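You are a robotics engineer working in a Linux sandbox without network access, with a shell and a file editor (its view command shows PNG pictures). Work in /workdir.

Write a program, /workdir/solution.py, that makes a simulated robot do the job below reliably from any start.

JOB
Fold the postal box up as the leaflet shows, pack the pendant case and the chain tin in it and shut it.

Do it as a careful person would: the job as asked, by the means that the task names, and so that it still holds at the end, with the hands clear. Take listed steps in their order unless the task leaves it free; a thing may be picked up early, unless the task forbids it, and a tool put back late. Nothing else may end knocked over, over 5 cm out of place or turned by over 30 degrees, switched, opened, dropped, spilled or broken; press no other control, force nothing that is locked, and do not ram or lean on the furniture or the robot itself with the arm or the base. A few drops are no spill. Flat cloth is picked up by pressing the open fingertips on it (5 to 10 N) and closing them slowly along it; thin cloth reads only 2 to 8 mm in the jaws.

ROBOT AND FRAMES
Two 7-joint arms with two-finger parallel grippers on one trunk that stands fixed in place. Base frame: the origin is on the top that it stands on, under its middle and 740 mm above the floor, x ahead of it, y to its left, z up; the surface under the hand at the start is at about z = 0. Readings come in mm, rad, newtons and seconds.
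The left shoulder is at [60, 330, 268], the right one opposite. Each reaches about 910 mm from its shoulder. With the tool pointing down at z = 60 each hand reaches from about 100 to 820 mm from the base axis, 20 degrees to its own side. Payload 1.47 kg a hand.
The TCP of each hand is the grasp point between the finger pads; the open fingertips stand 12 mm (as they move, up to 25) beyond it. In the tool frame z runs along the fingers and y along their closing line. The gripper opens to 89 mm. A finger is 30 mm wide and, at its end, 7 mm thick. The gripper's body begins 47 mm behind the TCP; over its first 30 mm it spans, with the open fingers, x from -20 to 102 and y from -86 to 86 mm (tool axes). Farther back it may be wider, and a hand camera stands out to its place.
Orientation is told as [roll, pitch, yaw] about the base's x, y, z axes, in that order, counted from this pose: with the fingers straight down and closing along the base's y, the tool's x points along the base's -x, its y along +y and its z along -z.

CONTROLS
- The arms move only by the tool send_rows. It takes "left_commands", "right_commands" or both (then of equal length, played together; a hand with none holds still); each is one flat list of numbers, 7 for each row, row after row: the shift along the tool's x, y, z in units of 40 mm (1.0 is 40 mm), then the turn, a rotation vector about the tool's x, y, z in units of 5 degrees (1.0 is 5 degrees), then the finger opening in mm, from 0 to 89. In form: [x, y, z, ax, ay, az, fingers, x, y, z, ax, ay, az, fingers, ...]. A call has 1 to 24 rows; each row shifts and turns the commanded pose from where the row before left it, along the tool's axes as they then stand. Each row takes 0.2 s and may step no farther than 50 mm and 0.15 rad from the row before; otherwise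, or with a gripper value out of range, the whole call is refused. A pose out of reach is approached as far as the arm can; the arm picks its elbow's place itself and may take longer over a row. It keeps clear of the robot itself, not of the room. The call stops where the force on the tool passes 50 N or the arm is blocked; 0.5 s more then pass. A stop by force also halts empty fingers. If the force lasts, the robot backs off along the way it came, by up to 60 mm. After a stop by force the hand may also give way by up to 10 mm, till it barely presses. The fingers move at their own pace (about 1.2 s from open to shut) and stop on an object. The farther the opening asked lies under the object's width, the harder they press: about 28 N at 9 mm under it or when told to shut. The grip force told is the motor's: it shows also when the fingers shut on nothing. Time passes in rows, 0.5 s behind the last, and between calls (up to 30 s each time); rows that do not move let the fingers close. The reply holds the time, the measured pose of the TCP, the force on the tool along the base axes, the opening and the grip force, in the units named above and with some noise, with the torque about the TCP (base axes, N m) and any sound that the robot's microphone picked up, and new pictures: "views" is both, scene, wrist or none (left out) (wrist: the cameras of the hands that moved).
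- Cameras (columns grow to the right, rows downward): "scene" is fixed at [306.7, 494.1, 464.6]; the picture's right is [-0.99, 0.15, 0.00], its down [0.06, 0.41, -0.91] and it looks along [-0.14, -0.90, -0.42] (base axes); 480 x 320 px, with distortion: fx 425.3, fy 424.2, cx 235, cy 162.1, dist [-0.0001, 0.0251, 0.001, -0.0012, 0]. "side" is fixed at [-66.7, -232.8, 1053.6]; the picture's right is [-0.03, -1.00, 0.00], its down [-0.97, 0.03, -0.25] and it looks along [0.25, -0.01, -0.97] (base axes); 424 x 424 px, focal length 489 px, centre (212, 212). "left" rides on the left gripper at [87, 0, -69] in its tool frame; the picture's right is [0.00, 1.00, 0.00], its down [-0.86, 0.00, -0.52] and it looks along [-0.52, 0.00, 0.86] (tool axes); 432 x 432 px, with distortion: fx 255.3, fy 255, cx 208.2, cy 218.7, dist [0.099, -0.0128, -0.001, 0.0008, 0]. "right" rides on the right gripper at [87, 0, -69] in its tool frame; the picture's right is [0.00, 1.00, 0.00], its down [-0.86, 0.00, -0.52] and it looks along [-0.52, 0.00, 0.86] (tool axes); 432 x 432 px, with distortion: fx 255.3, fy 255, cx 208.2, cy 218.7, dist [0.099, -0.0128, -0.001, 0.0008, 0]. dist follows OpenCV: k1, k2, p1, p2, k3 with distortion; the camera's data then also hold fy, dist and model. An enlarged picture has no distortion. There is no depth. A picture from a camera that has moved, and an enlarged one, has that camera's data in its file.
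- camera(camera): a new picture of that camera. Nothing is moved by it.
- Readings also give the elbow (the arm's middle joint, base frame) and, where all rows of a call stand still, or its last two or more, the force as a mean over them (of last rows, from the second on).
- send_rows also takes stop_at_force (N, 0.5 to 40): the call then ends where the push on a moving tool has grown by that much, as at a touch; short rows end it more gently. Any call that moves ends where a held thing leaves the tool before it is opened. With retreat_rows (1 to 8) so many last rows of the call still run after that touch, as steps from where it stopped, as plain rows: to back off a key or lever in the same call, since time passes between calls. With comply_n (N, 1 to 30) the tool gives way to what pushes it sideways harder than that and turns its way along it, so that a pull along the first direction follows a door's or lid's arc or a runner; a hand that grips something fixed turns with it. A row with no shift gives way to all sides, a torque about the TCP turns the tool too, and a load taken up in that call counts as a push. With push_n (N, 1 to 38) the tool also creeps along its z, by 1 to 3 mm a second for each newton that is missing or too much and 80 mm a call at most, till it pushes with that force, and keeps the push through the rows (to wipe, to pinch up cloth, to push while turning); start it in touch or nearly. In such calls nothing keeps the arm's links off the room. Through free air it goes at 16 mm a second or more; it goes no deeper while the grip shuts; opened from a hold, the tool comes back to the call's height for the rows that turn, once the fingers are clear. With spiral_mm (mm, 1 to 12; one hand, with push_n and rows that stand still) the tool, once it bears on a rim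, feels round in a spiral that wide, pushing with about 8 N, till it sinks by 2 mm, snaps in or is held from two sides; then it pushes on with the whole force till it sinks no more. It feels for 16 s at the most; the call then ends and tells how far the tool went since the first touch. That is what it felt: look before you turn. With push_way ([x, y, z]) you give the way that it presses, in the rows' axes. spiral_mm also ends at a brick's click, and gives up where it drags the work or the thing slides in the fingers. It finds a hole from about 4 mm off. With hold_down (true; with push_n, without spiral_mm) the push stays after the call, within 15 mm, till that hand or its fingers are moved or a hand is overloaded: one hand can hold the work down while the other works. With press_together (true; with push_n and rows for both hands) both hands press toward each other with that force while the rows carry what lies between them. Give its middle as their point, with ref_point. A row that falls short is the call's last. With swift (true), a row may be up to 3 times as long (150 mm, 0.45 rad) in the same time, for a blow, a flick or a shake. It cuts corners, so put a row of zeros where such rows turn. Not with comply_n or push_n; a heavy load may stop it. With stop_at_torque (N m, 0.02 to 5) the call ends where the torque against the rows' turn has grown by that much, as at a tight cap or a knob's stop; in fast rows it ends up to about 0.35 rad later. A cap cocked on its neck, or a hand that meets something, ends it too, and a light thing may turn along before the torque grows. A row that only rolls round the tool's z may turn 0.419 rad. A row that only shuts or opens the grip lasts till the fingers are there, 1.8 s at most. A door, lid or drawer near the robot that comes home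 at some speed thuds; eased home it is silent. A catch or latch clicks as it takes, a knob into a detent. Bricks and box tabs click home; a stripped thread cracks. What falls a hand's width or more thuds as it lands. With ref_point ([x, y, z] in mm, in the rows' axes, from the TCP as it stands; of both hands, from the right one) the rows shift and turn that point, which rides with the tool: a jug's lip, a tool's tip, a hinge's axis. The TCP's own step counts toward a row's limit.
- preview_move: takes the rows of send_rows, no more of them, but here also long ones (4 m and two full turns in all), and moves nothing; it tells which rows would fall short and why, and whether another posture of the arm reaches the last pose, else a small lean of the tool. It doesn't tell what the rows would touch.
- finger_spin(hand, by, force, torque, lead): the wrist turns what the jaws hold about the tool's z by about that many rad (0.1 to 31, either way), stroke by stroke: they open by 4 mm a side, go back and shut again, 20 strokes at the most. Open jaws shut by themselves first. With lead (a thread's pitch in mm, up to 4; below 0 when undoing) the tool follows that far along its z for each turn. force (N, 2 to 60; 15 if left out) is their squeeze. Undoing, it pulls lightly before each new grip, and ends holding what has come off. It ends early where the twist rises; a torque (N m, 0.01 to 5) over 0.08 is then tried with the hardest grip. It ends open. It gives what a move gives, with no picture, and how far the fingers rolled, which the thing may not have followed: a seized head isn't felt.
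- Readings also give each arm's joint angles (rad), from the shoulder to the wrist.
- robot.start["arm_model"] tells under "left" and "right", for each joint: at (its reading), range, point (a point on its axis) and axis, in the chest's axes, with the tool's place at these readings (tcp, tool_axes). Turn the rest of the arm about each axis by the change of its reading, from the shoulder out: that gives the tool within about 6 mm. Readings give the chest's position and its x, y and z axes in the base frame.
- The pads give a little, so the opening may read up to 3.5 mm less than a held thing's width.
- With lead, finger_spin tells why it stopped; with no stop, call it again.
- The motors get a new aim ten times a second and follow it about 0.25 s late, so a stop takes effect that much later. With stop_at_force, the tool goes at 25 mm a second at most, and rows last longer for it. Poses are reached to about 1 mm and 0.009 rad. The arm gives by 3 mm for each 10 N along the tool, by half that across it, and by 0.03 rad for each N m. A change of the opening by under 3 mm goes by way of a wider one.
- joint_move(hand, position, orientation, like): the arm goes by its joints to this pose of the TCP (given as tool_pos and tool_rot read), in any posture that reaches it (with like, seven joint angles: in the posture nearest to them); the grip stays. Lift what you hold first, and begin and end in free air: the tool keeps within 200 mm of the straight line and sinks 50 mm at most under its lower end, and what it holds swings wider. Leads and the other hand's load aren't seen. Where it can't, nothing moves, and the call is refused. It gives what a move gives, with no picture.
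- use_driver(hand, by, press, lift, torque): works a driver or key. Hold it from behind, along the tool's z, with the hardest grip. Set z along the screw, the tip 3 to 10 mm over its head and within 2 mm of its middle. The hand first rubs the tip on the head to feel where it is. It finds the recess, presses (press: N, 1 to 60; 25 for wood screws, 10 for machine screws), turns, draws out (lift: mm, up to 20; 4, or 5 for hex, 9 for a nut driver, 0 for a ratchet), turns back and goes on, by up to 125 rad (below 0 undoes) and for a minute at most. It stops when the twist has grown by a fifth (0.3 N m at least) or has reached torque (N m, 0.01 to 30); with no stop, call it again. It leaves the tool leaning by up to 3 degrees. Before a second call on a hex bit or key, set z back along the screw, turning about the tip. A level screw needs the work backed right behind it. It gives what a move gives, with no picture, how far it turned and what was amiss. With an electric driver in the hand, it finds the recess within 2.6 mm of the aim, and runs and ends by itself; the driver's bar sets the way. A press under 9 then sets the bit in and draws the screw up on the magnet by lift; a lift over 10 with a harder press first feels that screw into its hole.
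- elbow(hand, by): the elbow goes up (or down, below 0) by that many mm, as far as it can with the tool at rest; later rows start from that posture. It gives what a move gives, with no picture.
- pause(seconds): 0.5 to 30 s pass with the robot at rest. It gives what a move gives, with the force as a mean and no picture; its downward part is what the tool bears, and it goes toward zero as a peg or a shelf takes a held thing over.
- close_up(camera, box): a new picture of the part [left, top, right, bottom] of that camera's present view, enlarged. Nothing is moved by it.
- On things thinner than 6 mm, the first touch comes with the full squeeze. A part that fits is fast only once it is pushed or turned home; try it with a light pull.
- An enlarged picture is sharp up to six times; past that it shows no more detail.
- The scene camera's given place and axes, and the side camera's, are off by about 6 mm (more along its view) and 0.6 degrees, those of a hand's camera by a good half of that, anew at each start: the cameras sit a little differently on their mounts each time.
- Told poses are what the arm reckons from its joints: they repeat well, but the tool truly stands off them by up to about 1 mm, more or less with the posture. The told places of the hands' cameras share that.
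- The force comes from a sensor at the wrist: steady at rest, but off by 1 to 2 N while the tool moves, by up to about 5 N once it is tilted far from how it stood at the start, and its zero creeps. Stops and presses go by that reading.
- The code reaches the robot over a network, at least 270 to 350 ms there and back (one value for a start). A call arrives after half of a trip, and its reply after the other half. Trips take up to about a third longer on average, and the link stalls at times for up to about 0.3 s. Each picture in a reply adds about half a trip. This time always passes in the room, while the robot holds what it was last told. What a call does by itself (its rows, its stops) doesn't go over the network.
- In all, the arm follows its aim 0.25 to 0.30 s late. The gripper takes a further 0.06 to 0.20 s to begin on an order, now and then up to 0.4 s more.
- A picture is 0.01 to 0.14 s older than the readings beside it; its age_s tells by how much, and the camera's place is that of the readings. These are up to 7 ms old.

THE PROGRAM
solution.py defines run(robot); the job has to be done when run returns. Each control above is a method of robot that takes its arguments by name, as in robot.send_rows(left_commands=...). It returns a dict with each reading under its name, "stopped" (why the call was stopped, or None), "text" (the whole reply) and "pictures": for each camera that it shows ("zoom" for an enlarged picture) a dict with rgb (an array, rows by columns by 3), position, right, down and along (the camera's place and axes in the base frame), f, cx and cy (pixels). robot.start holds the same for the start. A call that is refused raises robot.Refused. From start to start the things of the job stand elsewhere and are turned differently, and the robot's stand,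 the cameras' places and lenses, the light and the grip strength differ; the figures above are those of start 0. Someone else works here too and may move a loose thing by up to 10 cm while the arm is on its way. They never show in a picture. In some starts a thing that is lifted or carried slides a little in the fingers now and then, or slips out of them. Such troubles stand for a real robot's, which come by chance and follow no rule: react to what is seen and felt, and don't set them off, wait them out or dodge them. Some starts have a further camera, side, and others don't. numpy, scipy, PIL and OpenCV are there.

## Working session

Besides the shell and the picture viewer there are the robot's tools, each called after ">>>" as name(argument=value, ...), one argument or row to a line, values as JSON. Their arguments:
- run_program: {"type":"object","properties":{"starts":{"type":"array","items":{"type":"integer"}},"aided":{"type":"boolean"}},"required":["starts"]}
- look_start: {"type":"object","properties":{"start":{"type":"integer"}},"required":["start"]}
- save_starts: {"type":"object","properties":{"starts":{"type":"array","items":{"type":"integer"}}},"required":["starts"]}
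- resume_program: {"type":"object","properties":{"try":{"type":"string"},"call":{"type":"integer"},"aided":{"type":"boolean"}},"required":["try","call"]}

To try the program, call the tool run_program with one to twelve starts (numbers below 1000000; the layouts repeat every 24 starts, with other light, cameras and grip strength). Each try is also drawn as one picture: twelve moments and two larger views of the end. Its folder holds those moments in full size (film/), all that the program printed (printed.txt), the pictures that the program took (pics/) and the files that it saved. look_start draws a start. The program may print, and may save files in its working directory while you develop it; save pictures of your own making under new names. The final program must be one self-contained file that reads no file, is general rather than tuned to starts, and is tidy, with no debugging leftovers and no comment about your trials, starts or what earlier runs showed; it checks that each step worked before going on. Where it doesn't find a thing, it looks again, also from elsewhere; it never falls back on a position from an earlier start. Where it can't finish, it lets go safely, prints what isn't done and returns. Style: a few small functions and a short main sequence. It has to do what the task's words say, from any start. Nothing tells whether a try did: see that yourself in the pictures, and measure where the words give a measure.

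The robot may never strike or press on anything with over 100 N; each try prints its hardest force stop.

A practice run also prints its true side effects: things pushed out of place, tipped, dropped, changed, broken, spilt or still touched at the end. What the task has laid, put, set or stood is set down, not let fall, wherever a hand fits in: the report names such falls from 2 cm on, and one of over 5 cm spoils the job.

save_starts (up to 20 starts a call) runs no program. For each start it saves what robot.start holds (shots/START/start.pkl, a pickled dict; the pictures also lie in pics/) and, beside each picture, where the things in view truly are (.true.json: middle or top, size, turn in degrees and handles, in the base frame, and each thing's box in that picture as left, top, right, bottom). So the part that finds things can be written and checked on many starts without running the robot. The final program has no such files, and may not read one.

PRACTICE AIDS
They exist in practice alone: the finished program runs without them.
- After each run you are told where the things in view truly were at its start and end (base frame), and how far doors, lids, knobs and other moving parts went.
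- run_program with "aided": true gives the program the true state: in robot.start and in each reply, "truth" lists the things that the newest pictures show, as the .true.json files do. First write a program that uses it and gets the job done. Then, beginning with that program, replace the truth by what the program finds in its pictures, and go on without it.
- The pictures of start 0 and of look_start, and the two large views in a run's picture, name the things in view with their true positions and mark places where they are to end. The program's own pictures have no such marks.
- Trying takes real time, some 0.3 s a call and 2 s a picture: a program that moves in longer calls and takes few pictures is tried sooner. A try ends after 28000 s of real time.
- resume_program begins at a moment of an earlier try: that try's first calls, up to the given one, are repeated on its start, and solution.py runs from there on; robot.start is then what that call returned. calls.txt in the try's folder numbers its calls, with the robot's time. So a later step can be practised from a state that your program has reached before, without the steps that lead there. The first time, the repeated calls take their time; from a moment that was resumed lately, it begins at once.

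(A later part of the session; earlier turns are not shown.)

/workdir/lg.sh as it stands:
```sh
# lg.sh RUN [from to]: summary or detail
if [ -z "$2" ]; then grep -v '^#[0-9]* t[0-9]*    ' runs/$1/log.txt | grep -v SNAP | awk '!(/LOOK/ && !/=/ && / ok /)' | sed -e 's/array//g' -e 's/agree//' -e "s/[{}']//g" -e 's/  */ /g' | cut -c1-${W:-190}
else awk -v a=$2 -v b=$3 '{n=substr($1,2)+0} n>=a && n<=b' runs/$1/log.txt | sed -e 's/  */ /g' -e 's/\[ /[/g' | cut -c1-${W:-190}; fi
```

```bash
cd /workdir; cat src/6_plan.py src/7_drive.py src/8_route.py
```

```text
# ---------------------------------------------------------------- planning

FLOOR_SPOTS = [(50, -40, 0), (-50, -40, 0), (50, 95, 0), (-50, 95, 0)]


class Sketch:
    """Stands in for a hand and notes the poses that a step would take it through."""

    def __init__(self):
        self.poses, self.company, self.partner = [], [], None

    def move(self, poses, partner=(), **_):
        for hand, way in ((self, poses), (self.partner, partner)):
            for pose in way:
                hand.poses.append(pose)
                hand.company.append(max(len(hand.partner.poses) - 1, 0))

    def lower(self, pose):
        self.move([pose])

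    def grip(self, opening):
        self.move([self.poses[-1].opened(opening)])

    def feel(self):
        return self.poses[-1].tip, np.asarray(self.poses[-1].load)

    def press(self, load):
        return np.zeros(3)

    def ignore(self, *_):
        pass

    tare = wait = clasp = check_width = ignore


def thin_out(poses):
    """A few poses that span them all, and for each pose the number of the nearest of those."""
    balls = np.array([hand_at(pose)[0] for pose in poses])
    apart = np.linalg.norm(balls[:, None] - balls, axis=-1).max(axis=-1)
    kept = [int(apart.max(axis=1).argmax())]
    while apart[kept].min(axis=0).max() > 22:
        kept.append(int(apart[kept].min(axis=0).argmax()))
    return [poses[k] for k in kept], apart[kept].argmin(axis=0)


Draft = namedtuple("Draft", "option firsts tracks pairs loaded holder hand_gap")


def draft(act, option):
    """What one way of doing a step asks of the working hand and of the aiding one."""
    work, aid = Sketch(), Sketch()
    work.partner, aid.partner = aid, work
    act(work, aid, **option)
    used = [hand for hand in (work, aid) if hand.poses]
    tracks, nearest = zip(*(thin_out(hand.poses) for hand in used))
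    pairs = set()
    if aid.poses:
        pairs = set(enumerate(work.company)) | {(i, j) for j, i in enumerate(aid.company)}
    hand_gap = min((gaps_between(hand_at(work.poses[i]), hand_at(aid.poses[j])).min() for i, j in pairs), default=99)
    loaded = [pose.tip for hand in used for pose in hand.poses if pose.load[2] > 10]
    holder = [hand_at(pose) for pose in aid.poses if pose.load[2] > 10 and pose.tip[2] < 20]
    return Draft(option, [hand.poses[0] for hand in used], tracks, {(nearest[0][i], nearest[1][j]) for i, j in pairs},
                 loaded, holder, hand_gap)


DRAFTS = {}


def drafts(step):
    key = step.name, repr(step.options)
    if key not in DRAFTS:
        DRAFTS[key] = [d for d in (draft(step.act, option) for option in step.options) if d.hand_gap > 8]
    return DRAFTS[key]


def track_slack(room, hand, track, places, least):
    """For each place of the box, how many mm a hand has to spare all along a track."""
    slack = np.full(len(places), 99.0)
    for pose in track:
        live = np.flatnonzero(slack >= least)
        joints, spare = solve(hand, pose.seen_from(places[live]))
        slack[live] = np.minimum(slack[live], spare * 250)
        fits = slack[live] >= least
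        gap = room.arm_gap(hand, body(hand, joints[fits], pose.grip))
        slack[live[fits]] = np.minimum(slack[live[fits]], gap)
    return slack


def track_bodies(hand, track, places):
    return [body(hand, solve(hand, pose.seen_from(places))[0], pose.grip) for pose in track]


def arms_gap(plan, hand, places):
    """Least gap between the two arms during a step; the hands' own gap is settled in the draft."""
    work, aid = (track_bodies(h, track, places) for h, track in zip((hand, OTHER[hand]), plan.tracks))
    least = np.full(len(places), 99.0)
    for i, j in plan.pairs:
        gaps = gaps_between(work[i], aid[j])
        gaps[:, ARM_PARTS:, ARM_PARTS:] = 99
        least = np.minimum(least, gaps.min(axis=(1, 2)))
    return least


def step_slack(room, step, angles, places, least, enough, barred=()):
    """For each place of the box, the slack of the best way to do a step there, and that way."""
    best, ways, known = np.full(len(places), -99.0), [None] * len(places), {}
    room_slack = np.where(room.box_gap(places, {**angles, **step.result}) >= 2, 99.0, -99.0)
    rim = shape(angles)[1]
    walls = rim[rim[:, 2] > 8], np.zeros((rim[:, 2] > 8).sum())
    fitting = [plan for plan in drafts(step) if all(gaps_between(balls, walls).min(initial=0) > -5 for balls in plan.holder)]
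    for plan, hand in product(fitting, HANDS):
        if (step.name, repr(plan.option), hand) in barred:
            continue
        slack = np.minimum(room_slack, room.bearing(places, plan.loaded or [(0, 0, 0)]))
        for h, track in zip((hand, OTHER[hand]), plan.tracks):
            key = h, b"".join(pose.tip.tobytes() + pose.axes.tobytes() for pose in track)
            values = known.setdefault(key, np.full(len(places), np.nan))
            new = np.isnan(values) & (slack >= least) & (best < enough)
            if new.any():
                values[new] = track_slack(room, h, track, places[new], least)
            slack = np.minimum(slack, np.nan_to_num(values, nan=-99))
        better = np.flatnonzero((slack >= least) & (slack > best + 2) & (best < enough))
        if plan.pairs and len(better):
            slack[better] = np.minimum(slack[better], arms_gap(plan, hand, places[better]))
        for k in better[slack[better] > best[better] + 2]:
            best[k], ways[k] = slack[k], (plan, hand)
    return best, ways


Handle = namedtuple("Handle", "hand pose turns")


def handles(angles):
    """The ways to move the box: by a pinch on a wall that stands, or else by a fingertip pressed on the blank."""
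    spots = [((86.5 * side, 0, 30), 90) for side, name in SIDE_NAME.items() if 70 < angles.get(f"{name} side", 0) < 110]
    if min(angles.get("front wall", 0), angles.get("inner wall", 0)) > 80:
        spots.append(((0, -68.2, 28), 0))
    poses = [Pose(np.array(spot), tool(camera + flip, lean, camera + flip))
             for (spot, camera), flip, lean in product(spots, (0, 180), (0, 18, -18))]
    if poses:
        return [Handle(hand, pose, True) for pose, hand in product(poses, HANDS)]
    spots = (0, 0), (0, 190), (0, -115), (65, 0), (-65, 0)
    poses = [on_card(spot, tool(camera, lean, camera)) for spot, camera, lean in product(spots, (0, 90, 180, 270), (0, 22))]
    return [Handle(hand, pose, False) for pose, hand in product(poses, HANDS)]


class Roads:
    """The cheapest ways to slide the box from its place to every other place on a lattice."""

    def __init__(self, room, place, angles, least):
        self.handles = handles(angles)
        turns = self.handles[0].turns
        pitch = 20 if turns else 10
        axes = [p + pitch * np.arange(min(np.ceil((low - p) / pitch), 0) - 1, max((high - p) // pitch, 0) + 2)
                for p, low, high in ((place[0], 60, 520), (place[1], -560, 560))]
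        lattice = np.stack(np.meshgrid(*axes, place[2] + 7.5 * np.arange(48 if turns else 1), indexing="ij"), -1)
        box_gap = self.box_gaps(room, lattice, angles, place)
        number = np.where(box_gap > -99, np.cumsum(box_gap > -99).reshape(box_gap.shape) - 1, -1)
        self.places, box_gap = lattice[number >= 0], box_gap[number >= 0]
        overhang = np.clip(-room.bearing(self.places, np.vstack(shape(angles)[0])), 0, 100)
        count, links = len(self.places), list(self.neighbours(number, pitch))
        starts, ends, lengths = (np.concatenate(part) for part in zip(*links))
        rows, columns, costs = [], [], []
        for layer, handle in enumerate(self.handles, 1):
            track = [handle.pose.opened(45 * turns), above(handle.pose.opened(45 * turns))]
            slack = track_slack(room, handle.hand, track, self.places, least)
            if not turns:
                slack = np.minimum(slack, room.bearing(self.places, [handle.pose.tip]) - 20)
            toll = 1 + overhang / 100 + np.clip(25 - box_gap, 0, 25) ** 2 / 60 + np.clip(20 - slack, 0, 20) / 10
            open_, held = (slack[starts] >= least) & (slack[ends] >= least), np.flatnonzero(slack >= least)
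            rows += [starts[open_] + layer * count, held]
            columns += [ends[open_] + layer * count, held + layer * count]
            costs += [(lengths * (toll[starts] + toll[ends]) / 2)[open_], np.full(len(held), 120 + 100 * (handle.pose.axes[2, 2] > -0.99))]
        size = count * (len(self.handles) + 1)
        graph = sparse.csr_matrix((np.concatenate(costs), (np.concatenate(rows), np.concatenate(columns))), (size, size))
        here = np.linalg.norm(self.places - place, axis=1).argmin()
        cost, self.before = dijkstra(graph, directed=False, indices=here, return_predecessors=True)
        self.cost, self.box_gap = cost[:count], box_gap

    @staticmethod
    def box_gaps(room, lattice, angles, place):
        """The box's gap at each place of the lattice; -99 where it may not be."""
        places = lattice.reshape(-1, 3)
        gaps = np.full(len(places), -99.0)
        live = room.bearing(places, FLOOR_SPOTS) >= min(5, room.bearing(place, FLOOR_SPOTS) - 1)
        least = np.minimum(6, room.box_gap(place, angles) - 1 + np.linalg.norm(places[:, :2] - place[:2], axis=1) / 20)
        live[live] = room.things_gap(to_base(places[live], np.vstack(shape(angles)[0])[::3])).min(axis=1) >= least[live]
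        for part in np.array_split(np.flatnonzero(live), 20):
            gaps[part] = room.box_gap(places[part], angles)
        gaps = np.where(gaps >= least, gaps, -99).reshape(lattice.shape[:3])
        gaps[[0, -1]], gaps[:, [0, -1]] = -99, -99
        return gaps

    @staticmethod
    def neighbours(number, pitch):
        for move in product((-1, 0, 1), (-1, 0, 1), (-1, 0, 1) if number.shape[2] > 1 else (0,)):
            if move > (0, 0, 0):
                beside = np.roll(number, move, axis=(0, 1, 2))
                both = (number >= 0) & (beside >= 0)
                yield number[both], beside[both], np.full(both.sum(), np.linalg.norm(np.multiply(move, (pitch, pitch, 22))))

    def apart(self, places, target):
        """How far places are from a target, in what the handles can make good."""
        turned = (places[..., 2] - target[2] + 180) % 360 - 180
        return np.hypot(np.linalg.norm((places - target)[..., :2], axis=-1), 2 * turned * self.handles[0].turns)

    def legs(self, goal):
        """The way to one place, as handles with the places that each takes the box through."""
        chain = [goal]
        while self.before[chain[-1]] >= 0:
            chain.append(self.before[chain[-1]])
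        legs, last = [], 0
        for layer, index in (divmod(node, len(self.places)) for node in chain[::-1]):
            if layer and not last:
                legs.append((self.handles[layer - 1], []))
            if layer:
                legs[-1][1].append(self.places[index])
            last = layer
        return legs


def best_place(room, roads, stages, angles, least, barred):
    """The number of the reachable place at which the most of the coming steps can be done, or None."""
    live = np.flatnonzero(np.isfinite(roads.cost) & (roads.cost > 0) & (roads.box_gap >= min(least, 10)))
    slack, done = np.full(len(roads.places), 40.0), 0
    for stage in stages:
        if len(live) > 4000:
            live = live[np.linspace(0, len(live) - 1, 4000).astype(int)]
        slacks = np.array([step_slack(room, step, angles, roads.places[live], least, 25, barred)[0] for step in stage])
        count = (slacks >= least).sum(axis=0)
        if not count.any():
            break
        slack[live] = np.minimum(slack[live], np.where(slacks >= least, slacks, 99).min(axis=0))
        live, done = live[count == count.max()], done + count.max()
        if count.max() < len(stage):
            break
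        for step in stage:
            angles = {**angles, **step.result}
    return live[np.argmin(roads.cost[live] - 30 * np.minimum(slack[live], 25))] if done else None
# ---------------------------------------------------------------- driving the arms

Aim = namedtuple("Aim", "tcp axes grip")
MOST_ROWS = 24


def spin_between(start, goal):
    return Rotation.from_matrix(start.axes.T @ goal.axes).as_rotvec(degrees=True)


def spread_out(start, goals, step, swing):
    """One aim for each row, leading through the goals by at most `step` mm and `swing` degrees a row."""
    aims = []
    for goal in goals:
        shift, spin = goal.tcp - start.tcp, spin_between(start, goal)
        count = int(np.ceil(max(np.linalg.norm(shift) / step, np.linalg.norm(spin) / swing, 1) - 1e-6))
        aims += [Aim(start.tcp + shift * part, start.axes @ Rotation.from_rotvec(spin * part, degrees=True).as_matrix(), goal.grip)
                 for part in np.arange(1, count + 1) / count]
        start = goal
    return aims


class Arms:
    """Moves the arms in the base frame, and keeps what they were last told and what they last read."""

    def __init__(self, robot):
        self.robot, self.reading = robot, robot.start
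        self.aims = {hand: self.measured(hand) for hand in HANDS}
        self.carrier = None

    def read(self, hand, what):
        return np.array(self.reading[f"{hand}_{what}"], float)

    def measured(self, hand):
        axes = Rotation.from_euler("xyz", self.read(hand, "tool_rot")).as_matrix() @ TOOL_DOWN
        return Aim(self.read(hand, "tool_pos"), axes, float(np.clip(self.read(hand, "opening"), 0, 89)))

    def pose(self, hand):
        tcp, axes, grip = self.measured(hand)
        return Pose(tcp + axes[:, 2] * tip_length(grip), axes, grip)

    def call(self, control, **arguments):
        """Runs one control and tells why it stopped; after a stop the arms aim at where they are."""
        try:
            self.reading = getattr(self.robot, control)(**arguments)
        except self.robot.Refused as refusal:
            raise Upset(f"a move was refused: {refusal}") from None
        stopped = self.reading["stopped"]
        if stopped:
            self.aims = {hand: self.measured(hand)._replace(grip=self.aims[hand].grip) for hand in HANDS}
        return stopped

    def send(self, rows, **options):
        """Sends one call of aims, equally many for each hand."""
        for hand, aims in rows.items():
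            starts, self.aims[hand] = [self.aims[hand]] + aims, aims[-1]
            options[f"{hand}_commands"] = [float(number) for start, aim in zip(starts, aims) for number in (
                *start.axes.T @ (aim.tcp - start.tcp) / 40, *spin_between(start, aim) / 5, aim.grip * (hand != self.carrier))]
        return self.call("send_rows", views="none", **options)

    def follow(self, ways, step=40, swing=7.5):
        """Leads the hands through their aims. Card that slips out of a loose pinch is no reason to give up."""
        slips = 0
        while ways:
            rows = {hand: spread_out(self.aims[hand], way, step, swing) for hand, way in ways.items()}
            done = min(max(map(len, rows.values())), MOST_ROWS)
            ends = {hand: rows[hand][-1] if hand in rows else self.aims[hand] for hand in HANDS}
            stopped = self.send({hand: (aims + aims[-1:] * done)[:done] for hand, aims in rows.items()})
            ways = {hand: aims[done:] for hand, aims in rows.items() if aims[done:]}
            if stopped:
                slips += 1
                if "held thing" not in stopped or self.carrier or slips > 3:
                    raise Upset(stopped)
                lead = max(rows, key=lambda hand: len(rows[hand]))
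                done = 1 + np.argmin([np.linalg.norm(aim.tcp - self.aims[lead].tcp) for aim in rows[lead][:done]])
                ways = {hand: rows.get(hand, [])[done:] or [ends[hand]] for hand in HANDS}

    def grip(self, hand, opening):
        self.follow({hand: [self.aims[hand]._replace(grip=opening)]})

    def swing(self, hand, tcp, axes, joints):
        """Takes an arm by its joints to a pose in free air."""
        self.aims[hand] = Aim(tcp, axes, self.aims[hand].grip)
        orientation = Rotation.from_matrix(axes @ TOOL_DOWN).as_euler("xyz")
        try:
            stopped = self.call("joint_move", hand=hand, position=tcp.tolist(), orientation=orientation.tolist(), like=joints.tolist())
        except Upset:
            self.aims[hand] = self.measured(hand)._replace(grip=self.aims[hand].grip)
            raise
        if stopped:
            raise Upset(stopped)

    def stand_clear(self):
        """Loosens any pinch and lifts both hands off the work."""
        for hand in sorted(HANDS, key=lambda hand: -self.pose(hand).tip[2]):
            pose = self.pose(hand)
            if pose.tip[2] < HOVER - 25:
                if pose.grip > self.aims[hand].grip + 1.5 and hand != self.carrier:
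                    self.grip(hand, min(pose.grip + 25, 89))
                    pose = pose._replace(grip=self.aims[hand].grip)
                self.follow({hand: [Aim(above(pose).tcp, pose.axes, self.aims[hand].grip)]}, step=12)


class Hand:
    """One hand as the steps use it: in the frame of the box or of a thing."""

    def __init__(self, arms, name, place):
        self.arms, self.name, self.place = arms, name, np.array(place, float)
        self.spin, self.zero = turn(UP, place[2]), np.zeros(3)

    def aim(self, pose, hand):
        pose = pose.seen_from(self.place)
        return Aim(pose.tcp - compliance(hand, self.arms.read(hand, "joint angles")) @ pose.load, pose.axes, pose.grip)

    def move(self, poses, partner=(), **pace):
        """Goes through poses, pressing on as far as their loads bend the arm; the other hand may go along."""
        ways = {self.name: poses, OTHER[self.name]: partner}
        self.arms.follow({hand: [self.aim(pose, hand) for pose in way] for hand, way in ways.items() if way}, **pace)

    def lower(self, pose):
        """Goes to a pose, or till it touches something."""
        aims = spread_out(self.arms.aims[self.name], [self.aim(pose, self.name)], 4, 2)
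        self.arms.send({self.name: aims[:MOST_ROWS]}, stop_at_force=4)

    def grip(self, opening):
        if self.arms.carrier == self.name:
            self.arms.carrier = None
        self.arms.grip(self.name, opening)

    def clasp(self, width):
        """Shuts on a thing of this width, and keeps shut till the next grip."""
        self.grip(0)
        self.check_width(width, 6)
        self.arms.carrier = self.name

    def check_width(self, width, tolerance):
        if abs(self.arms.pose(self.name).grip - width) > tolerance:
            raise Upset("the fingers do not hold what they should")

    def tare(self):
        self.zero = self.arms.read(self.name, "force")

    def feel(self):
        """Where the fingertips are, and the force that they bear."""
        tip = self.arms.pose(self.name).tip - self.place * [1, 1, 0]
        return tip @ self.spin, (self.arms.read(self.name, "force") - self.zero) @ self.spin

    def press(self, load):
        """Corrects the aim till the tool bears this load, and tells by how much."""
        start = self.arms.aims[self.name].tcp
        for _ in range(3):
            missing = self.spin @ (load - self.feel()[1])
            if np.linalg.norm(missing) < 1.6 + np.linalg.norm(load) / 14:
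                break
            aim, give = self.arms.aims[self.name], compliance(self.name, self.arms.read(self.name, "joint angles"))
            self.arms.follow({self.name: [aim._replace(tcp=aim.tcp - give @ missing)]}, step=4)
        return (self.arms.aims[self.name].tcp - start) @ self.spin

    def wait(self, seconds):
        self.arms.call("pause", seconds=seconds)
# ---------------------------------------------------------------- moves through free air

Sweep = namedtuple("Sweep", "seconds balls gaps")


def crowding(gaps):
    """What it costs, in seconds, to pass things at these gaps."""
    return (np.clip(32 - gaps, 0, None) ** 2 / 300 + 2 * np.clip(6 - gaps, 0, None)).sum()


class Airway:
    """The postures that one arm may stop at: its present one, its goal if any, and high ones round its column."""

    def __init__(self, room, box, hand, joints, grip, goal):
        self.room, self.box, self.hand, self.grip, self.sweeps = room, box, hand, grip, {}
        ends = [joints] + ([] if goal is None else [goal])
        tools = [link_frames(hand, end)[-1] for end in ends]
        raised = [solve(hand, Pose(tcp + axes[:, 2] * tip_length(0) + UP * height, axes)) for tcp, axes in tools for height in (60, 130)]
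        around = [solve(hand, Pose(SHOULDER[hand] * [1, 1, 0] + 265 * heading(a) + UP * 250, tool(a)))[0] for a in range(-90, 91, 30)]
        self.postures = ends + [posture for posture, spare in raised if spare > 0]
        self.postures += [np.r_[posture[:6], end[6]] for posture in around for end in ends]

    def sweep(self, start, end):
        """The time that a move between two postures takes, the room that it sweeps, and its gaps to the room."""
        if (start, end) not in self.sweeps:
            a, b = self.postures[start], self.postures[end]
            joints = np.linspace(a, b, int(np.max(abs(b - a) * [16, 16, 10, 12, 6, 6, 4])) + 1 + (start != end))
            balls, tcp = body(self.hand, joints, self.grip), link_frames(self.hand, joints)[-1][0]
            gaps = np.minimum(self.room.arm_gap(self.hand, balls), gaps_between(balls, self.box).min(axis=(1, 2)))
            direct = np.linalg.norm(tcp - np.linspace(tcp[0], tcp[-1], len(tcp)), axis=1).max() < 140
            direct &= tcp[:, 2].min() > tcp[[0, -1], 2].min() - 25
            self.sweeps[start, end] = Sweep(self.seconds(start, end) if direct else np.inf, balls, gaps)
        return self.sweeps[start, end]

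    def seconds(self, start, end):
        return (start != end) * (1.5 + abs(self.postures[end] - self.postures[start]).max())

    def gaps_to(self, start, end, balls):
        return gaps_between(self.sweep(start, end).balls, balls).min(axis=(1, 2))

    def out_of_the_way(self, bodies):
        """The numbers of the high postures that keep clear of all these bodies."""
        high = np.array([k for k in range(len(self.postures)) if self.sweep(k, k).balls[0][..., 2].min() > 200])
        gaps = np.array([min([self.sweep(k, k).gaps[0] + 25] + [self.gaps_to(k, k, balls)[0] for balls in bodies]) for k in high])
        return high[gaps >= min(45, gaps.max())]


def route(airways, accepted):
    """Moves (hand, number of a posture), one arm at a time, till each arm is in one of its accepted postures."""

    def ahead(state):
        return sum(min(airways[hand].seconds(at, end) for end in accepted[hand]) for hand, at in zip(HANDS, state))

    def toll(hand, start, end, other_at):
        own, other = airways[hand].sweep(start, end), airways[OTHER[hand]].sweep(other_at, other_at)
        return own.seconds + crowding(np.minimum(own.gaps, airways[hand].gaps_to(start, end, other.balls)))

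    queue, settled = [(0.0, 0.0, (0, 0), (), None)], set()
    while queue:
        _, cost, state, moves, untried = heapq.heappop(queue)
        if state in settled:
            continue
        if untried:
            cost += toll(*untried)
            heapq.heappush(queue, (cost + ahead(state), cost, state, moves, ()))
        elif ahead(state) == 0:
            return moves, cost
        else:
            settled.add(state)
            for k, hand in enumerate(HANDS):
                for end in set(range(len(airways[hand].postures))) - {state[k]}:
                    after = state[:k] + (end,) + state[k + 1:]
                    hope = cost + airways[hand].seconds(state[k], end) + ahead(after)
                    heapq.heappush(queue, (hope, cost, after, moves + ((hand, end),), (hand, state[k], end, state[1 - k])))


def travel(arms, room, box, tracks):
    """Brings each hand to the first pose of its track, and a hand without one out of the other's way."""
    airways, accepted = {}, {}
    for hand in HANDS:
        if hand in tracks and hand != arms.carrier and tracks[hand][0].grip < arms.aims[hand].grip - 3:
            arms.grip(hand, tracks[hand][0].grip)
        goal = solve(hand, tracks[hand][0])[0] if hand in tracks else None
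        airways[hand] = Airway(room, (box, np.zeros(len(box))), hand, arms.read(hand, "joint angles"), arms.pose(hand).grip, goal)
        accepted[hand] = [1]
    for hand in set(HANDS) - set(tracks):
        busy = [body(OTHER[hand], solve(OTHER[hand], pose)[0], pose.grip) for pose in tracks.get(OTHER[hand], ())]
        accepted[hand] = airways[hand].out_of_the_way(busy)
    moves, cost = route(airways, accepted)
    if cost > 400:
        raise Upset("there is no free way for the arms")
    for hand, number in moves:
        joints = airways[hand].postures[number]
        goal = (tracks[hand][0].tcp, tracks[hand][0].axes) if hand in tracks and number == 1 else link_frames(hand, joints)[-1]
        arms.swing(hand, *goal, joints)
```

```bash
cd /workdir; cat src/9_job.py; cat tail.py
```

```text
# ---------------------------------------------------------------- keeping track

class Sight:
    """What is known of the room, the box and the things, and the looks that keep it true."""

    def __init__(self, arms):
        self.arms, self.tracker = arms, Tracker()
        self.room, self.place, self.angles, self.board, self.things = None, None, {}, None, {}
        self.colours = {}

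    def pictures(self):
        return [(hand, self.arms.robot.camera(camera=hand)["pictures"][hand]) for hand in HANDS]

    def views(self, pictures=None):
        return [View(hand, picture, self.colours[hand], self.tracker.mount(hand)) for hand, picture in pictures or self.pictures()]

    def survey(self):
        """Maps the table from high postures; these are safe before anything is known."""
        order = sorted(HANDS, key=lambda hand: self.arms.pose(hand).tip[1] * np.sign(SHOULDER[hand][1]))
        pictures = []
        for lookouts in ((230, -90), (230, 0), (230, 90)), ((150, 45), (300, -45)):
            for (y, camera), hand in product(lookouts, order):
                pose = Pose(np.array([310, y * np.sign(SHOULDER[hand][1]), 318]), tool(camera * np.sign(SHOULDER[hand][1])), 89)
                self.arms.swing(hand, pose.tcp, pose.axes, solve(hand, pose)[0])
                pictures += self.pictures() if hand == order[-1] else []
            self.colours = {hand: table_colour([picture for camera, picture in pictures if camera == hand]) for hand in HANDS}
            views = self.views(pictures)
            guess = search_box(views, {}, range(-180, 180, 5))
            if guess is not None and self.recognise(views, [guess]):
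                self.board = search_board(views)
                self.room = Room(views, footprint(shape({})[0], self.place), self.board)
                self.spot_things(views)
                return
        raise Failure("the flat box is not to be seen")

    def obstacle(self):
        return to_base(self.place, box_points(self.angles))

    def peer(self, spot, camera):
        """Views from high above a spot, with the camera near the given heading if there is room for that."""
        offsets = np.array(list(product((0, -70, 70), (0, -70, 70), range(-180, 180, 30))), float)
        places, pose = offsets + [spot[0], spot[1], camera], Pose(UP * 240, tool(0), 80)
        liking = -np.linalg.norm(offsets * [1, 1, 0.6], axis=1) / 10
        scores = np.array([np.minimum(track_slack(self.room, hand, [pose], places, 0), 30) * 2 + liking for hand in HANDS])
        k, best = np.unravel_index(scores.argmax(), scores.shape)
        if scores.max() > 0:
            travel(self.arms, self.room, self.obstacle(), {HANDS[k]: [pose.seen_from(places[best])]})
            self.arms.grip(HANDS[k], pose.grip)
        return self.views()

    def recognise(self, views, guesses, unsure=None):
        """Fits the box to the views, starting from the best guess; tells whether they bear the fit out."""
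        angles = {**self.angles, **(unsure or {})}
        place = max(guesses, key=lambda guess: np.subtract(*agreement(views, self.tracker.fit(views, guess, angles, reaches=(16, 8))[0], angles))) \
            if len(guesses) > 1 else guesses[0]
        if unsure:
            place = self.tracker.fit(views, place, angles, list(unsure), reaches=(16, 8, 4))[0]
            for name in list(unsure) * 2:
                angles[name] = gauge(views, place, angles, name)
        loose = [name for name, angle in angles.items() if angle]
        place, angles, doubt = self.tracker.fit(views, place, angles, loose)
        good, bad = agreement(views, place, angles)
        if doubt > 4 or good < max(15, 2.5 * bad):
            return False
        self.place, self.angles, _ = self.tracker.fit(views, place, angles, loose, reaches=(3,), learn=True)
        return True

    def follow_box(self, guesses=None, unsure=None):
        """Finds the box where it is expected, or else by looks from several sides."""
        guesses = guesses or [self.place]
        if self.recognise(self.views(), guesses, unsure):
            return
        views, (x, y, yaw) = [], guesses[-1]
        for dx, dy, camera in ((0, 0, 0), (0, 0, 90), (0, 0, -90), (0, 150, 45), (0, -150, -45)):
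            views += self.peer((x + dx, y + dy), camera)
            found = search_box(views, {**self.angles, **(unsure or {})}, yaw + np.arange(-60, 61, 5))
            if self.recognise(views, guesses + ([] if found is None else [found]), unsure):
                return
        raise Failure("the box is not to be seen")

    def spot_things(self, views, things=THINGS):
        """Notes the things that these views show, and returns the last one's place."""
        allowed = (self.room.support > 0) & (fixture_gap(GRID) > 5)
        for thing in things:
            place = search_thing(views, thing, allowed)
            if place is not None:
                self.things[thing.name] = place
        return place

    def find_thing(self, thing):
        """Looks for a thing where it last was, round there, on the board and all over the table."""
        known = [place[:2] for place in (self.things.pop(thing.name, None), self.board, self.place) if place is not None]
        spots = known + [known[0] + 110 * heading(a)[:2] for a in (0, 90, 180, 270)] + list(product((180, 380), (-550, -200, 200, 550)))
        for k, spot in enumerate(spots):
            if self.spot_things(self.peer(spot, 70 * k), [thing]) is not None:
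                return
        raise Failure(f"the {thing.name} is not to be seen")

    def floor_under(self, place):
        on_board = self.board is not None and footprint([BOARD], self.board)[cells(place)]
        return BOARD[0, 2] if on_board else CARD * footprint(shape(self.angles)[0], self.place)[cells(place)]


# ---------------------------------------------------------------- the job

class Moved(Upset):
    """Something is no longer where it was."""


class Job:
    """Works through the stages, and moves the box whenever the next step has no room."""

    def __init__(self, robot):
        self.arms = Arms(robot)
        self.sight = Sight(self.arms)
        self.stages = [list(stage) for stage in STAGES]
        self.barred, self.moves = set(), 0

    def approach(self, plan, hand, place):
        """Brings the hands to where a plan begins, given the place of its frame."""
        tracks = {h: [pose.seen_from(place) for pose in [first] + track] for h, first, track in zip((hand, OTHER[hand]), plan.firsts, plan.tracks)}
        travel(self.arms, self.sight.room, self.sight.obstacle(), tracks)

    def approach_box(self, plan, hand):
        before = self.sight.place
        self.approach(plan, hand, before)
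        self.sight.follow_box()
        if np.linalg.norm((self.sight.place - before) * [1, 1, 3]) > 15:
            raise Moved("the box has been moved")
        self.approach(plan, hand, self.sight.place) if self.far_from(plan, hand) else None

    def far_from(self, plan, hand):
        return any(np.linalg.norm(hand_at(first.seen_from(self.sight.place))[0][-5:] - hand_at(self.arms.pose(h))[0][-5:], axis=1).max() > 35
                   for h, first in zip((hand, OTHER[hand]), plan.firsts))

    def act(self, act, option, hand, place):
        act(Hand(self.arms, hand, place), Hand(self.arms, OTHER[hand], place), **option)

    def picks(self, thing):
        """For each hand and lean with which a thing can be picked up, the best plan for that."""
        sight = self.sight
        place, ways = sight.things[thing.name], {}
        others = [(30.0, footprint([other.outline], sight.things[other.name])) for other in THINGS if other is not thing and other.name in sight.things]
        room = sight.room.with_loose(*others, *((panel[:, 2].max(), footprint([panel], sight.place)) for panel in shape(sight.angles)[0] if panel[:, 2].max() > 9))
        options = varied([dict(width=thing.width, floor=sight.floor_under(place))], lean=(0, -15, 12, -28, 20, 26), camera=range(0, 360, 90 if len(thing.yaws) > 1 else 30))
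        for plan, hand in product((draft(pick_up, option) for option in options), HANDS):
            slack = min(track_slack(room, hand, plan.tracks[0], place[None], 0)[0], 30)
            if slack > ways.get((hand, plan.option["lean"]), (3,))[0]:
                ways[hand, plan.option["lean"]] = slack, plan
        best = max([slack for slack, _ in ways.values()], default=0)
        return {key: plan for key, (slack, plan) in ways.items() if slack >= min(best, 12)}

    def unusable(self):
        """The ways of doing steps that have failed here, or whose grasp cannot pick their thing up."""
        barred = set(self.barred)
        for step in (step for stage in self.stages for step in stage if step.thing and step.name in self.sight.things):
            picks = self.picks(step.thing)
            barred |= {(step.name, repr(option), hand) for option, hand in product(step.options, HANDS) if (hand, option["lean"]) not in picks}
        return barred

    def fetch(self, thing, hand, lean):
        """Picks a thing up, and notes how to put it back."""
        sight = self.sight
        plan, before = self.picks(thing)[hand, lean], sight.things[thing.name]
        self.approach(plan, hand, before)
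        self.arms.grip(hand, plan.firsts[0].grip)
        seen = sight.spot_things([view for view in sight.views() if view.camera == hand], [thing]) is not None
        if not seen:
            sight.find_thing(thing)
        place = sight.things[thing.name]
        place[2] = before[2] + (place[2] - before[2] + 45) % 90 - 45
        if np.linalg.norm(place - before) > 20:
            raise Moved(f"the {thing.name} has been moved")
        if not seen:
            self.approach(plan, hand, place)
        self.put_back = partial(self.lay_back, plan, hand, place)
        self.act(pick_up, plan.option, hand, place)

    def lay_back(self, plan, hand, place):
        self.approach(plan, hand, place)
        self.act(partial(set_down, spot=(0, 0)), plan.option, hand, place)

    def do(self, step, plan, hand):
        sight = self.sight
        if step.thing:
            self.fetch(step.thing, hand, plan.option["lean"])
        self.approach_box(plan, hand)
        self.unsure = step.result
        self.act(step.act, plan.option, hand, sight.place)
        sight.follow_box(unsure=step.result)
        self.unsure = {}
        short = [name for name, least in step.proof.items() if sight.angles[name] < least]
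        if short:
            raise Short(f"the {short[0]} is not folded far enough")
        sight.things.pop(step.name, None)
        self.stages[0].remove(step)

    def shift(self, handle, places):
        """Moves the box through these places by one handle."""
        sight, act = self.sight, slide if handle.turns else drag
        places = np.array(places if handle.turns else places[:9])

        def option():
            offsets = places - sight.place
            return dict(pose=handle.pose, places=np.c_[(offsets * [1, 1, 0] @ turn(UP, sight.place[2]))[:, :2], offsets[:, 2] * handle.turns])

        self.approach_box(draft(act, option()), handle.hand)
        start = sight.place
        self.act(act, option(), handle.hand, start)
        sight.follow_box([start + (places[-1] - start) * part for part in ((1,) if handle.turns else (0.4, 0.6, 1, 0.8))])
        if np.linalg.norm(sight.place - start) < np.linalg.norm(places[-1] - start) / 5 - 2:
            raise Upset("the box does not follow")

    def make_room(self):
        """Moves the box to where the coming steps have room; tells whether there is such a place."""
        sight, barred = self.sight, self.unusable() - self.barred
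        for least in (14, 9, 3):
            roads = Roads(sight.room, sight.place, sight.angles, min(least, 8))
            goal = best_place(sight.room, roads, self.stages, sight.angles, least, barred)
            if goal is not None:
                break
        else:
            return False
        target, self.barred = roads.places[goal], set()
        for _ in range(14):
            self.shift(*roads.legs(goal)[0])
            if roads.apart(sight.place, target) < 9:
                break
            roads = Roads(sight.room, sight.place, sight.angles, min(least, 8))
            goal = np.argmin(np.where(np.isfinite(roads.cost), roads.apart(roads.places, target), np.inf))
            if roads.cost[goal] == 0:
                break
        return True

    def advance(self):
        """Does one step of the present stage, or else moves the box."""
        sight = self.sight
        for step in self.stages[0]:
            if step.thing and step.name not in sight.things:
                sight.find_thing(step.thing)
        barred = self.unusable() if self.stages[0][0].thing else self.barred
        ways = [(step, *step_slack(sight.room, step, sight.angles, sight.place[None], 3, 25, barred)) for step in self.stages[0]]
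        step, (slack,), (way,) = max(ways, key=lambda way: way[1][0])
        if slack < 8 and self.moves < 4:
            self.moves += 1
            if self.make_room():
                return
        if slack < 3:
            raise Failure(f"there is no room for the {step.name}")
        try:
            self.do(step, *way)
        except (Moved, Short):
            raise
        except Upset:
            self.barred.add((step.name, repr(way[0].option), way[1]))
            raise
        self.moves = 0

    def recover(self):
        """Gets the hands free after an upset, and looks at what has come of it."""
        self.arms.stand_clear()
        if self.arms.carrier and self.arms.pose(self.arms.carrier).grip > 30:
            self.put_back()
        self.arms.carrier = None
        self.sight.follow_box(unsure=self.unsure)
        self.unsure = {}

    def work(self):
        self.unsure, upsets, shaken = {}, 0, False
        self.sight.survey()
        while self.stages:
            try:
                if shaken:
                    self.recover()
                shaken = False
                self.advance()
            except Upset as upset:
                print(f"anew: {upset}")
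                upsets, shaken = upsets + 1, True
                if upsets > 14:
                    raise Failure("too much has gone wrong") from upset
            self.stages = [stage for stage in self.stages if stage]

    def finish(self):
        """Sets down what is held and takes the hands away."""
        try:
            self.arms.stand_clear()
            if self.arms.carrier:
                self.put_back()
            if self.sight.room:
                travel(self.arms, self.sight.room, self.sight.obstacle(), {})
        except Upset as upset:
            print(f"the hands stay where they are: {upset}")


class Short(Upset):
    """A fold has not come far enough."""


def run(robot):
    job = Job(robot)
    try:
        job.work()
    except (Failure, Upset) as failure:
        print(f"giving up, {failure}; not done:", ", ".join(step.name for stage in job.stages for step in stage))
    job.finish()
# ======== development tail ========
import pickle,os,sys,glob,time,traceback,zlib
np.set_printoptions(precision=1,suppress=True,linewidth=200)
class Spy:
    def __init__(s,robot):
        s._r=robot; s.Refused=robot.Refused; s.start=robot.start; s.n=0; s.t=robot.start.get('t',0); s.truth={}; s.f=open('log.txt','w'); s.looks=open('looks.pkl','wb'); s.aided='truth' in robot.start; s.job=None; s.shots=[]
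    def say(s,*a): print(f'#{s.n} t{s.t:.0f}',*a,file=s.f,flush=True)
    def __getattr__(s,name):
        def call(**kw):
            s.n+=1
            try: r=getattr(s._r,name)(**kw)
            except s._r.Refused as e: s.say('REFUSED',name,str(e)[:200]); raise
            s.t=r.get('t',s.t)
            if name=='camera':
                for t in r.get('truth',[]): s.truth[t['name'].replace('postal box ','')]=t
                return r
            s.truth={}; o=[]
            pl=s.job.sight.place if s.job.sight.place is not None else np.zeros(3); B=turn(UP,pl[2])
            for h in HANDS:
                if h+'_commands' in kw or kw.get('hand')==h or np.linalg.norm(r[h+'_force'])>6:
                    R=Rotation.from_euler('xyz',r[h+'_tool_rot']).as_matrix()@TOOL_DOWN; g=r[h+'_opening']
                    e=np.linalg.norm(np.array(r[h+'_tool_pos'])-s.job.arms.aims[h].tcp)
                    o.append(f"{h[0]} {(r[h+'_tool_pos']+R[:,2]*tip_length(g)-pl*[1,1,0])@B} F{r[h+'_force']@B} g{g} e{e:.0f}"+(f" q3={r[h+'_joint angles'][2]:.1f}" if abs(r[h+'_joint angles'][2])>.25 else ''))
            s.say('  ',name[:2],*o,('STOP '+r['stopped'][:110]) if r['stopped'] else '',('HEARD '+str(r['heard'])) if r.get('heard') else '')
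            return r
        return call
def true_state(T):
    A={('flap' if k=='lid flap' else k.replace('lid wing','wing')):t['now'] for k,t in T.items() if 'now' in t}
    K={'postal box':(0,0),'left side':(-86.5,0),'right side':(86.5,0),'back wall':(0,71.6),'front wall':(0,-71.6)}
    if abs(A.get('back wall',9))<3: K['lid']=(0,122.6)
    a=np.array([K[n] for n in K if n in T]); w=np.array([T[n].get('pivot',T[n].get('centre'))[:2] for n in K if n in T])
    if len(a)<3: return (np.r_[T['postal box']['centre'][:2],T['postal box']['yaw']] if 'postal box' in T else np.full(3,np.nan)),A
    a0,w0=a-a.mean(0),w-w.mean(0); y=np.degrees(np.arctan2((a0[:,0]*w0[:,1]-a0[:,1]*w0[:,0]).sum(),(a0*w0).sum()))
    return np.r_[w.mean(0)-turn(UP,y)[:2,:2]@a.mean(0),y],A
def short(k): return ''.join(w[0] for w in k.split()) if ' ' in k else k
def wrap(cls,name):
    def deco(f):
        old=getattr(cls,name); setattr(cls,name,lambda s,*a,**k:f(old,s,*a,**k))
    return deco
@wrap(View,'__init__')
def _(old,s,camera,picture,table,mount):
    old(s,camera,picture,table,mount); s.raw=(camera,{**{k:v for k,v in picture.items() if k!='rgb'},'png':cv2.imencode('.png',picture['rgb'])[1]},table)
@wrap(Sight,'recognise')
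def _(old,s,views,guesses,unsure=None):
    r=s.arms.robot; before=(dict(s.angles),s.tracker.mounts.copy(),s.tracker.certainty.copy()); ok=old(s,views,guesses,unsure)
    if r.aided and unsure: r.camera(camera='scene')
    tp,A=true_state(r.truth); e=(s.place-tp) if ok else np.full(3,np.nan); e[2]=(e[2]+180)%360-180
    pickle.dump(dict(n=r.n,raw=[v.raw for v in views],guesses=guesses,unsure=unsure,before=before,ok=ok,place=s.place,angles=s.angles,true=(tp,A),T=r.truth),r.looks); r.looks.flush()
    r.say('LOOK',len(views),'ok' if ok else 'FAIL',s.place,'err',e@turn(UP,tp[2]) if r.aided else '','agree',*(agreement(views,s.place,s.angles) if ok else ()),
          ' '.join(f"{short(k)}={s.angles.get(k,0):.0f}/{A.get(k,np.nan):.0f}" for k in PANELS if unsure and (k in unsure or abs(A.get(k,s.angles.get(k,0))-s.angles.get(k,0))>10)))
    return ok
@wrap(Sight,'spot_things')
def _(old,s,views,things=THINGS):
    r=s.arms.robot; p=old(s,views,things)
    pickle.dump(dict(n=r.n,raw=[v.raw for v in views],things=[t.name for t in things],T=r.truth,found=p),r.looks); r.looks.flush()
    r.say('SPOT',*[(t.name,s.things.get(t.name),r.truth.get(t.name,{}).get('centre'),r.truth.get(t.name,{}).get('yaw')) for t in things],'last',p); return p
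@wrap(Job,'act')
def _(old,s,act,option,hand,place):
    s.arms.robot.say('ACT',getattr(act,'func',act).__name__,{k:v for k,v in getattr(act,'keywords',{}).items()},hand,{k:(v[-1] if k=='places' else v.tip if k=='pose' else v) for k,v in option.items()})
    old(s,act,option,hand,place)
@wrap(Job,'advance')
def _(old,s):
    r=s.arms.robot; g=s.sight; r.say('SNAP',[x.name for x in s.stages[0]])
    if not os.path.exists('room.pkl'): pickle.dump(g.room.__dict__,open('room.pkl','wb'))
    pickle.dump(dict(sight={k:v for k,v in g.__dict__.items() if k not in('arms','tracker','room')},tracker=g.tracker.__dict__,stages=[[x.name for x in st] for st in s.stages],
                     aims={h:tuple(a) for h,a in s.arms.aims.items()},reading={k:v for k,v in s.arms.reading.items() if k!='pictures'}),open(f'snap{r.n}.pkl','wb'))
    try: old(s)
    except (Upset,Failure) as e:
        r.say('!!',type(e).__name__,e); r.ups=r.__dict__.get('ups',0)+(not isinstance(e,Moved))
        if r.ups>=MAX_UPSETS: raise Failure('dev limit')
        raise
@wrap(Job,'__init__')
def _(old,s,robot): old(s,robot); robot.job=s
@wrap(Sight,'survey')
def _(old,s):
    r=s.arms.robot
    if r.start.get('t',1)==0: return old(s)
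    folder,n=open('/workdir/resume.txt').read().split(); folder=glob.glob(f'/workdir/runs/{folder}*')[0]
    d=pickle.load(open(f'{folder}/snap{n}.pkl','rb')); s.__dict__.update(d['sight']); s.tracker.__dict__.update(d['tracker']); r.n=int(n)
    s.room=Room.__new__(Room); s.room.__dict__.update(pickle.load(open(f'{folder}/room.pkl','rb')))
    s.arms.aims={h:Aim(*a) for h,a in d['aims'].items()}; s.arms.reading=d['reading']
    by={x.name:x for st in STAGES for x in st}; r.job.stages=[[by[k] for k in st] for st in d['stages']]
MAX_UPSETS=4
_run=run
def run(robot):
    spy=Spy(robot)
    try: _run(spy)
    except Exception: spy.say(traceback.format_exc()); print('CRASH')
    if spy.aided:
        for c in spy.start['pictures'] if 0 else ('scene','left','right'): spy.camera(camera=c)
        spy.say('END',*true_state(spy.truth))
```

```bash
cd /workdir; ls runs | tail -8; ./lg.sh 036_start3 | tail -42
```

```text
035_start3
035_start7
036_start1
036_start14
036_start17
036_start19
036_start3
036_start7
#207 t400 LOOK 2 ok [241.8 236.5 125.7] err [0.2 0. 0.2] 178 11 fw=39/41 wt=11/6 iw=0/1
#212 t407 ACT roll_front left lean: 27, camera: 0, flip: 0
#238 t456 LOOK 2 ok [241.2 237.6 125.7] err [0.7 0.5 0.2] 136 3 fw=89/90 wt=90/93 iw=90/86
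#242 t477 ACT slide left pose: ([-86.5, 0. , 30. ]), places: ([ 181.2, -125.2, 82.5])
#256 t503 ACT fold_wing side: 1 right lean: 20, toward: 0, distance: 128, camera: 0
#274 t537 LOOK 2 ok [243.2 455.3 207.9] err [-0.5 0.1 0.2] 165 11 rw=100/97
#278 t543 ACT fold_wing side: -1 left lean: 32, toward: 0, distance: 110, camera: 0
#297 t578 LOOK 2 ok [244.3 455.8 207.9] err [-1.7 0.3 0. ] 149 3 lw=97/95
#302 t590 ACT fold_flap right lean: 20, toward: 0, distance: 80, camera: 0
#305 t596 !! Upset stopped in row 6 (left hand): the force on the tool passed its limit at 59 N (the readings are from after the stop); the commanded pose is now the measured one
#309 t599 LOOK 2 ok [242.5 456.6 208. ] err [-0.5 -1.2 0.1] 101 7 flap=0/0
#313 t604 ACT fold_flap right lean: 22, toward: -45, distance: 80, camera: 0
#329 t631 LOOK 2 ok [241.9 456.8 207.9] err [-0.1 -1.6 -0. ] 75 12 flap=42/44
#333 t652 ACT slide left pose: ([-86.5, 0. , 30. ]), places: ([ 59.3, 283.6, 157.6])
#349 t684 ACT raise_back left lean: 25, toward: -85, distance: 62, camera: 45, side: 1
#366 t715 LOOK 2 ok [324.1 175.1 365.4] err [ 1.1 -1.8 0.1] 169 20 bw=27/29
#370 t724 SPOT (chain tin, ([ 252., -132., 0.]), [255.0, -130.0, 18.0], 121.0) last None
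#376 t732 SPOT (chain tin, ([ 252., -124., 0.]), [255.0, -130.0, 18.0], 121.0) last [ 252. -124. 0.]
#378 t737 ACT pick_up right width: 49, floor: np.float64(9.0), lean: 0, camera: 30
#388 t752 ACT set_down spot: (-38, 2), floor: 3.0 right width: 49, lean: 0, camera: 0
#401 t773 SPOT (pendant case, ([ 180., -176., 24.]), [174.0, -179.0, 19.0], 121.0) last [ 180. -176. 24.]
#401 t773 ACT pick_up left width: 54, floor: np.float64(9.0), lean: 0, camera: 0
#410 t791 ACT set_down spot: (38, 2), floor: 3.0 left width: 54, lean: 0, camera: 180
#423 t810 ACT shut_lid left flip: 0
#447 t859 LOOK 2 FAIL [322.8 180. 365.3] err [nan nan nan] wt=74/93 bw=30/nan lid=0/50 flap=52/43
#453 t866 LOOK 2 FAIL [322.8 180. 365.3] err [nan nan nan] wt=74/93 bw=30/18 lid=0/38 flap=52/43
#458 t872 LOOK 4 FAIL [322.8 180. 365.3] err [nan nan nan] wt=74/93 bw=30/18 lid=0/38 flap=52/43
#463 t880 LOOK 6 FAIL [322.8 180. 365.3] err [nan nan nan] wt=74/93 bw=30/18 lid=0/38 flap=52/43
#468 t887 LOOK 8 ok [324.9 51.4 363.4] err [ 0.1 -0.9 0.1] 739 134 wt=53/93 bw=0/18 lid=58/38 flap=32/43
#468 t887 !! Short the back wall is not folded far enough
#474 t896 LOOK 2 FAIL [326.9 39.8 364.1] err [nan nan nan] 
#483 t915 ACT shut_lid left flip: 0
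#491 t934 !! Upset stopped in row 6 (left hand): the force on the tool passed its limit at 55 N (the readings are from after the stop); the commanded pose is now the measured one
#495 t936 LOOK 2 ok [329.1 46.8 362.1] err [ 2. -2.9 -0.3] 67 33 fw=104/89 wt=48/92 bw=47/49 lid=69/67 flap=11/55
#500 t961 LOOK 2 FAIL [329.1 46.8 362.1] err [nan nan nan] 
#506 t968 LOOK 2 FAIL [329.1 46.8 362.1] err [nan nan nan] 
#510 t974 LOOK 4 FAIL [329.1 46.8 362.1] err [nan nan nan] 
#514 t981 LOOK 6 FAIL [329.1 46.8 362.1] err [nan nan nan] 
#518 t987 LOOK 8 FAIL [329.1 46.8 362.1] err [nan nan nan] 
#524 t996 LOOK 10 FAIL [329.1 46.8 362.1] err [nan nan nan] 
#524 t996 !! Failure the box is not to be seen
#527 t996 END [329.3 49.4 1.6] wall top: 92.5, front wall: 89.5, inner wall: 86.7, left front ear: 89.6, right front ear: 89.6, left side: 89.6, right side: 89.5, left back ear: 84.5, right 
```

```bash
cd /workdir; W=220 ./lg.sh 036_start3 298 309; echo; W=220 ./lg.sh 036_start3 418 447; ls runs/036_start3 runs/036_start3/film
```

```text
#298 t585 jo r [305.9 467.3 249.6] F[-0.1 -0.3 -0.3] g0.0 e1 
#299 t588 jo r [-0.4 321.7 115.4] F[-0.4 -0.3 0.6] g0.0 e1 
#300 t590 jo l [-0.3 175.2 114.7] F[-0.2 0. 0.8] g0.0 e1 
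#302 t590 LOOK 2 ok [242.6 456.6 207.8] err [-0.5 -1.1 -0. ] agree 101 6 
#302 t590 ACT fold_flap {} right {'lean': 20, 'toward': 0, 'distance': 80, 'camera': 0}
#303 t592 se l [0.2 175.8 114.8] F[-0.1 -0. -0.3] g0.0 e0 
#304 t594 se l [0.1 175.1 16.5] F[-0.3 -0.5 0. ] g0.0 e1 
#305 t596 se l [0.1 175.4 7. ] F[0.9 -0.4 2.5] g0.0 e14 STOP stopped in row 6 (left hand): the force on the tool passed its limit at 59 N (the readings are from after the 
#305 t596 !! Upset stopped in row 6 (left hand): the force on the tool passed its limit at 59 N (the readings are from after the stop); the commanded pose is now the measured one
#306 t599 se l [1.3 174.4 116.7] F[0.2 -0.1 -0.3] g0.0 e2 
#309 t599 LOOK 2 ok [242.5 456.6 208. ] err [-0.5 -1.2 0.1] agree 101 7 flap=0/0
#309 t599 SNAP ['flap']

#418 t804 se r [-45. -504. 249.8] F[-0.3 0.3 -0.2] g0.0 e0 
#419 t806 jo l [-0.7 322.4 212.8] F[-0.1 0.2 0.1] g68.1 e1 
#420 t809 jo r [-0.1 -55.7 174.6] F[-0.2 0.3 -0.2] g0.0 e0 
#421 t810 jo r [-0.2 -55.3 114.5] F[0.7 0.6 -0.2] g0.0 e1 
#423 t810 LOOK 2 ok [322.8 180. 365.3] err [0.3 3.1 0. ] agree 170 10 
#423 t810 ACT shut_lid {} left {'flip': 0}
#424 t812 se r [0.1 -55.2 115.3] F[0.6 0.4 0.1] g0.0 e0 
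#425 t813 se r [0.4 -55.4 71.6] F[0.3 0.5 -0.4] g0.0 e0 
#426 t816 se r [-4.3 -58.1 49.8] F[0.1 1.7 2.1] g0.0 e1 
#427 t817 se r [-9.3 -60.5 37.6] F[1. 1.8 2.2] g0.0 e1 
#428 t819 se r [-12.6 -62.1 25.7] F[0.3 1.5 2.3] g0.0 e0 
#429 t820 se r [-16. -64.3 14.6] F[0.5 2.5 3.4] g0.0 e1 
#430 t822 se l [-0.7 324. 215.4] F[0.2 0.3 0.2] g80.1 e1 
#431 t826 se l [-0.5 255.9 45. ] F[0. 0.2 -0.3] g80.1 e1 
#432 t832 se l [1.3 68.4 129.5] F[-0.4 4.3 9.2] g81.9 e4 q3=0.4 
#433 t834 se l [-0.6 41.7 88. ] F[-0.1 0.1 0.1] g80.1 e1 q3=0.5 
#434 t839 se r [0.4 -132.4 115.6] F[0.7 0.5 0.3] g0.0 e1 
#435 t842 se l [-0.5 41.5 58.6] F[-0.1 0. 0.1] g80.1 e1 q3=0.5 
#436 t843 se r [0.1 -96.9 101.3] F[0.2 0.6 0.2] g0.0 e1 
#437 t846 se r [0.6 -80.9 74.7] F[0. 0.4 0.2] g0.0 e1 
#438 t848 se l [-1.1 40.9 57.5] F[-0.2 0.2 0.6] g80.1 e1 q3=0.5 r [0.6 -67.9 70.8] F[-0.6 0.3 -0.4] g0.0 e1 
#439 t849 se l [-0.9 38.9 54.7] F[0.6 -0.1 0.1] g80.1 e2 q3=0.6 r [0. -68.9 63.5] F[0.2 0.7 -0.5] g0.0 e1 
#440 t851 se l [-1. 37.1 51.4] F[0.3 0.6 0. ] g80.1 e1 q3=0.6 r [0.1 -71.3 65. ] F[0.3 0.8 0.1] g0.0 e1 
#441 t853 se l [-1. 37.5 50.6] F[-0.3 0.1 -0.4] g80.1 e1 q3=0.6 r [0.8 -94.5 65.7] F[0.1 0.7 0.1] g0.0 e1 
#442 t854 se r [0.7 -125. 110.2] F[-0. 0.9 -0.5] g0.0 e1 
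#443 t856 se l [-1.2 34.1 44.1] F[0.1 0.3 -0.2] g80.1 e1 q3=0.8 
#444 t859 se l [-0.2 58.3 120.8] F[-0.4 -0.2 -0.1] g80.1 e1 q3=0.6 
#447 t859 LOOK 2 FAIL [322.8 180. 365.3] err [nan nan nan] agree wt=74/93 bw=30/nan lid=0/50 flap=52/43
runs/036_start3:
calls.txt
film
film.png
log.txt
looks.pkl
pics
printed.txt
room.pkl
snap117.pkl
snap12.pkl
snap132.pkl
snap153.pkl
snap174.pkl
snap207.pkl
snap238.pkl
snap251.pkl
snap274.pkl
snap297.pkl
snap309.pkl
snap329.pkl
snap344.pkl
snap366.pkl
snap37.pkl
snap395.pkl
snap417.pkl
snap470.pkl
snap495.pkl
snap50.pkl
snap75.pkl
snap96.pkl
solution.py

runs/036_start3/film:
00_0s.png
01_53s.png
02_112s.png
03_184s.png
04_284s.png
05_402s.png
06_537s.png
07_633s.png
08_755s.png
09_868s.png
10_936s.png
11_999s.png
```

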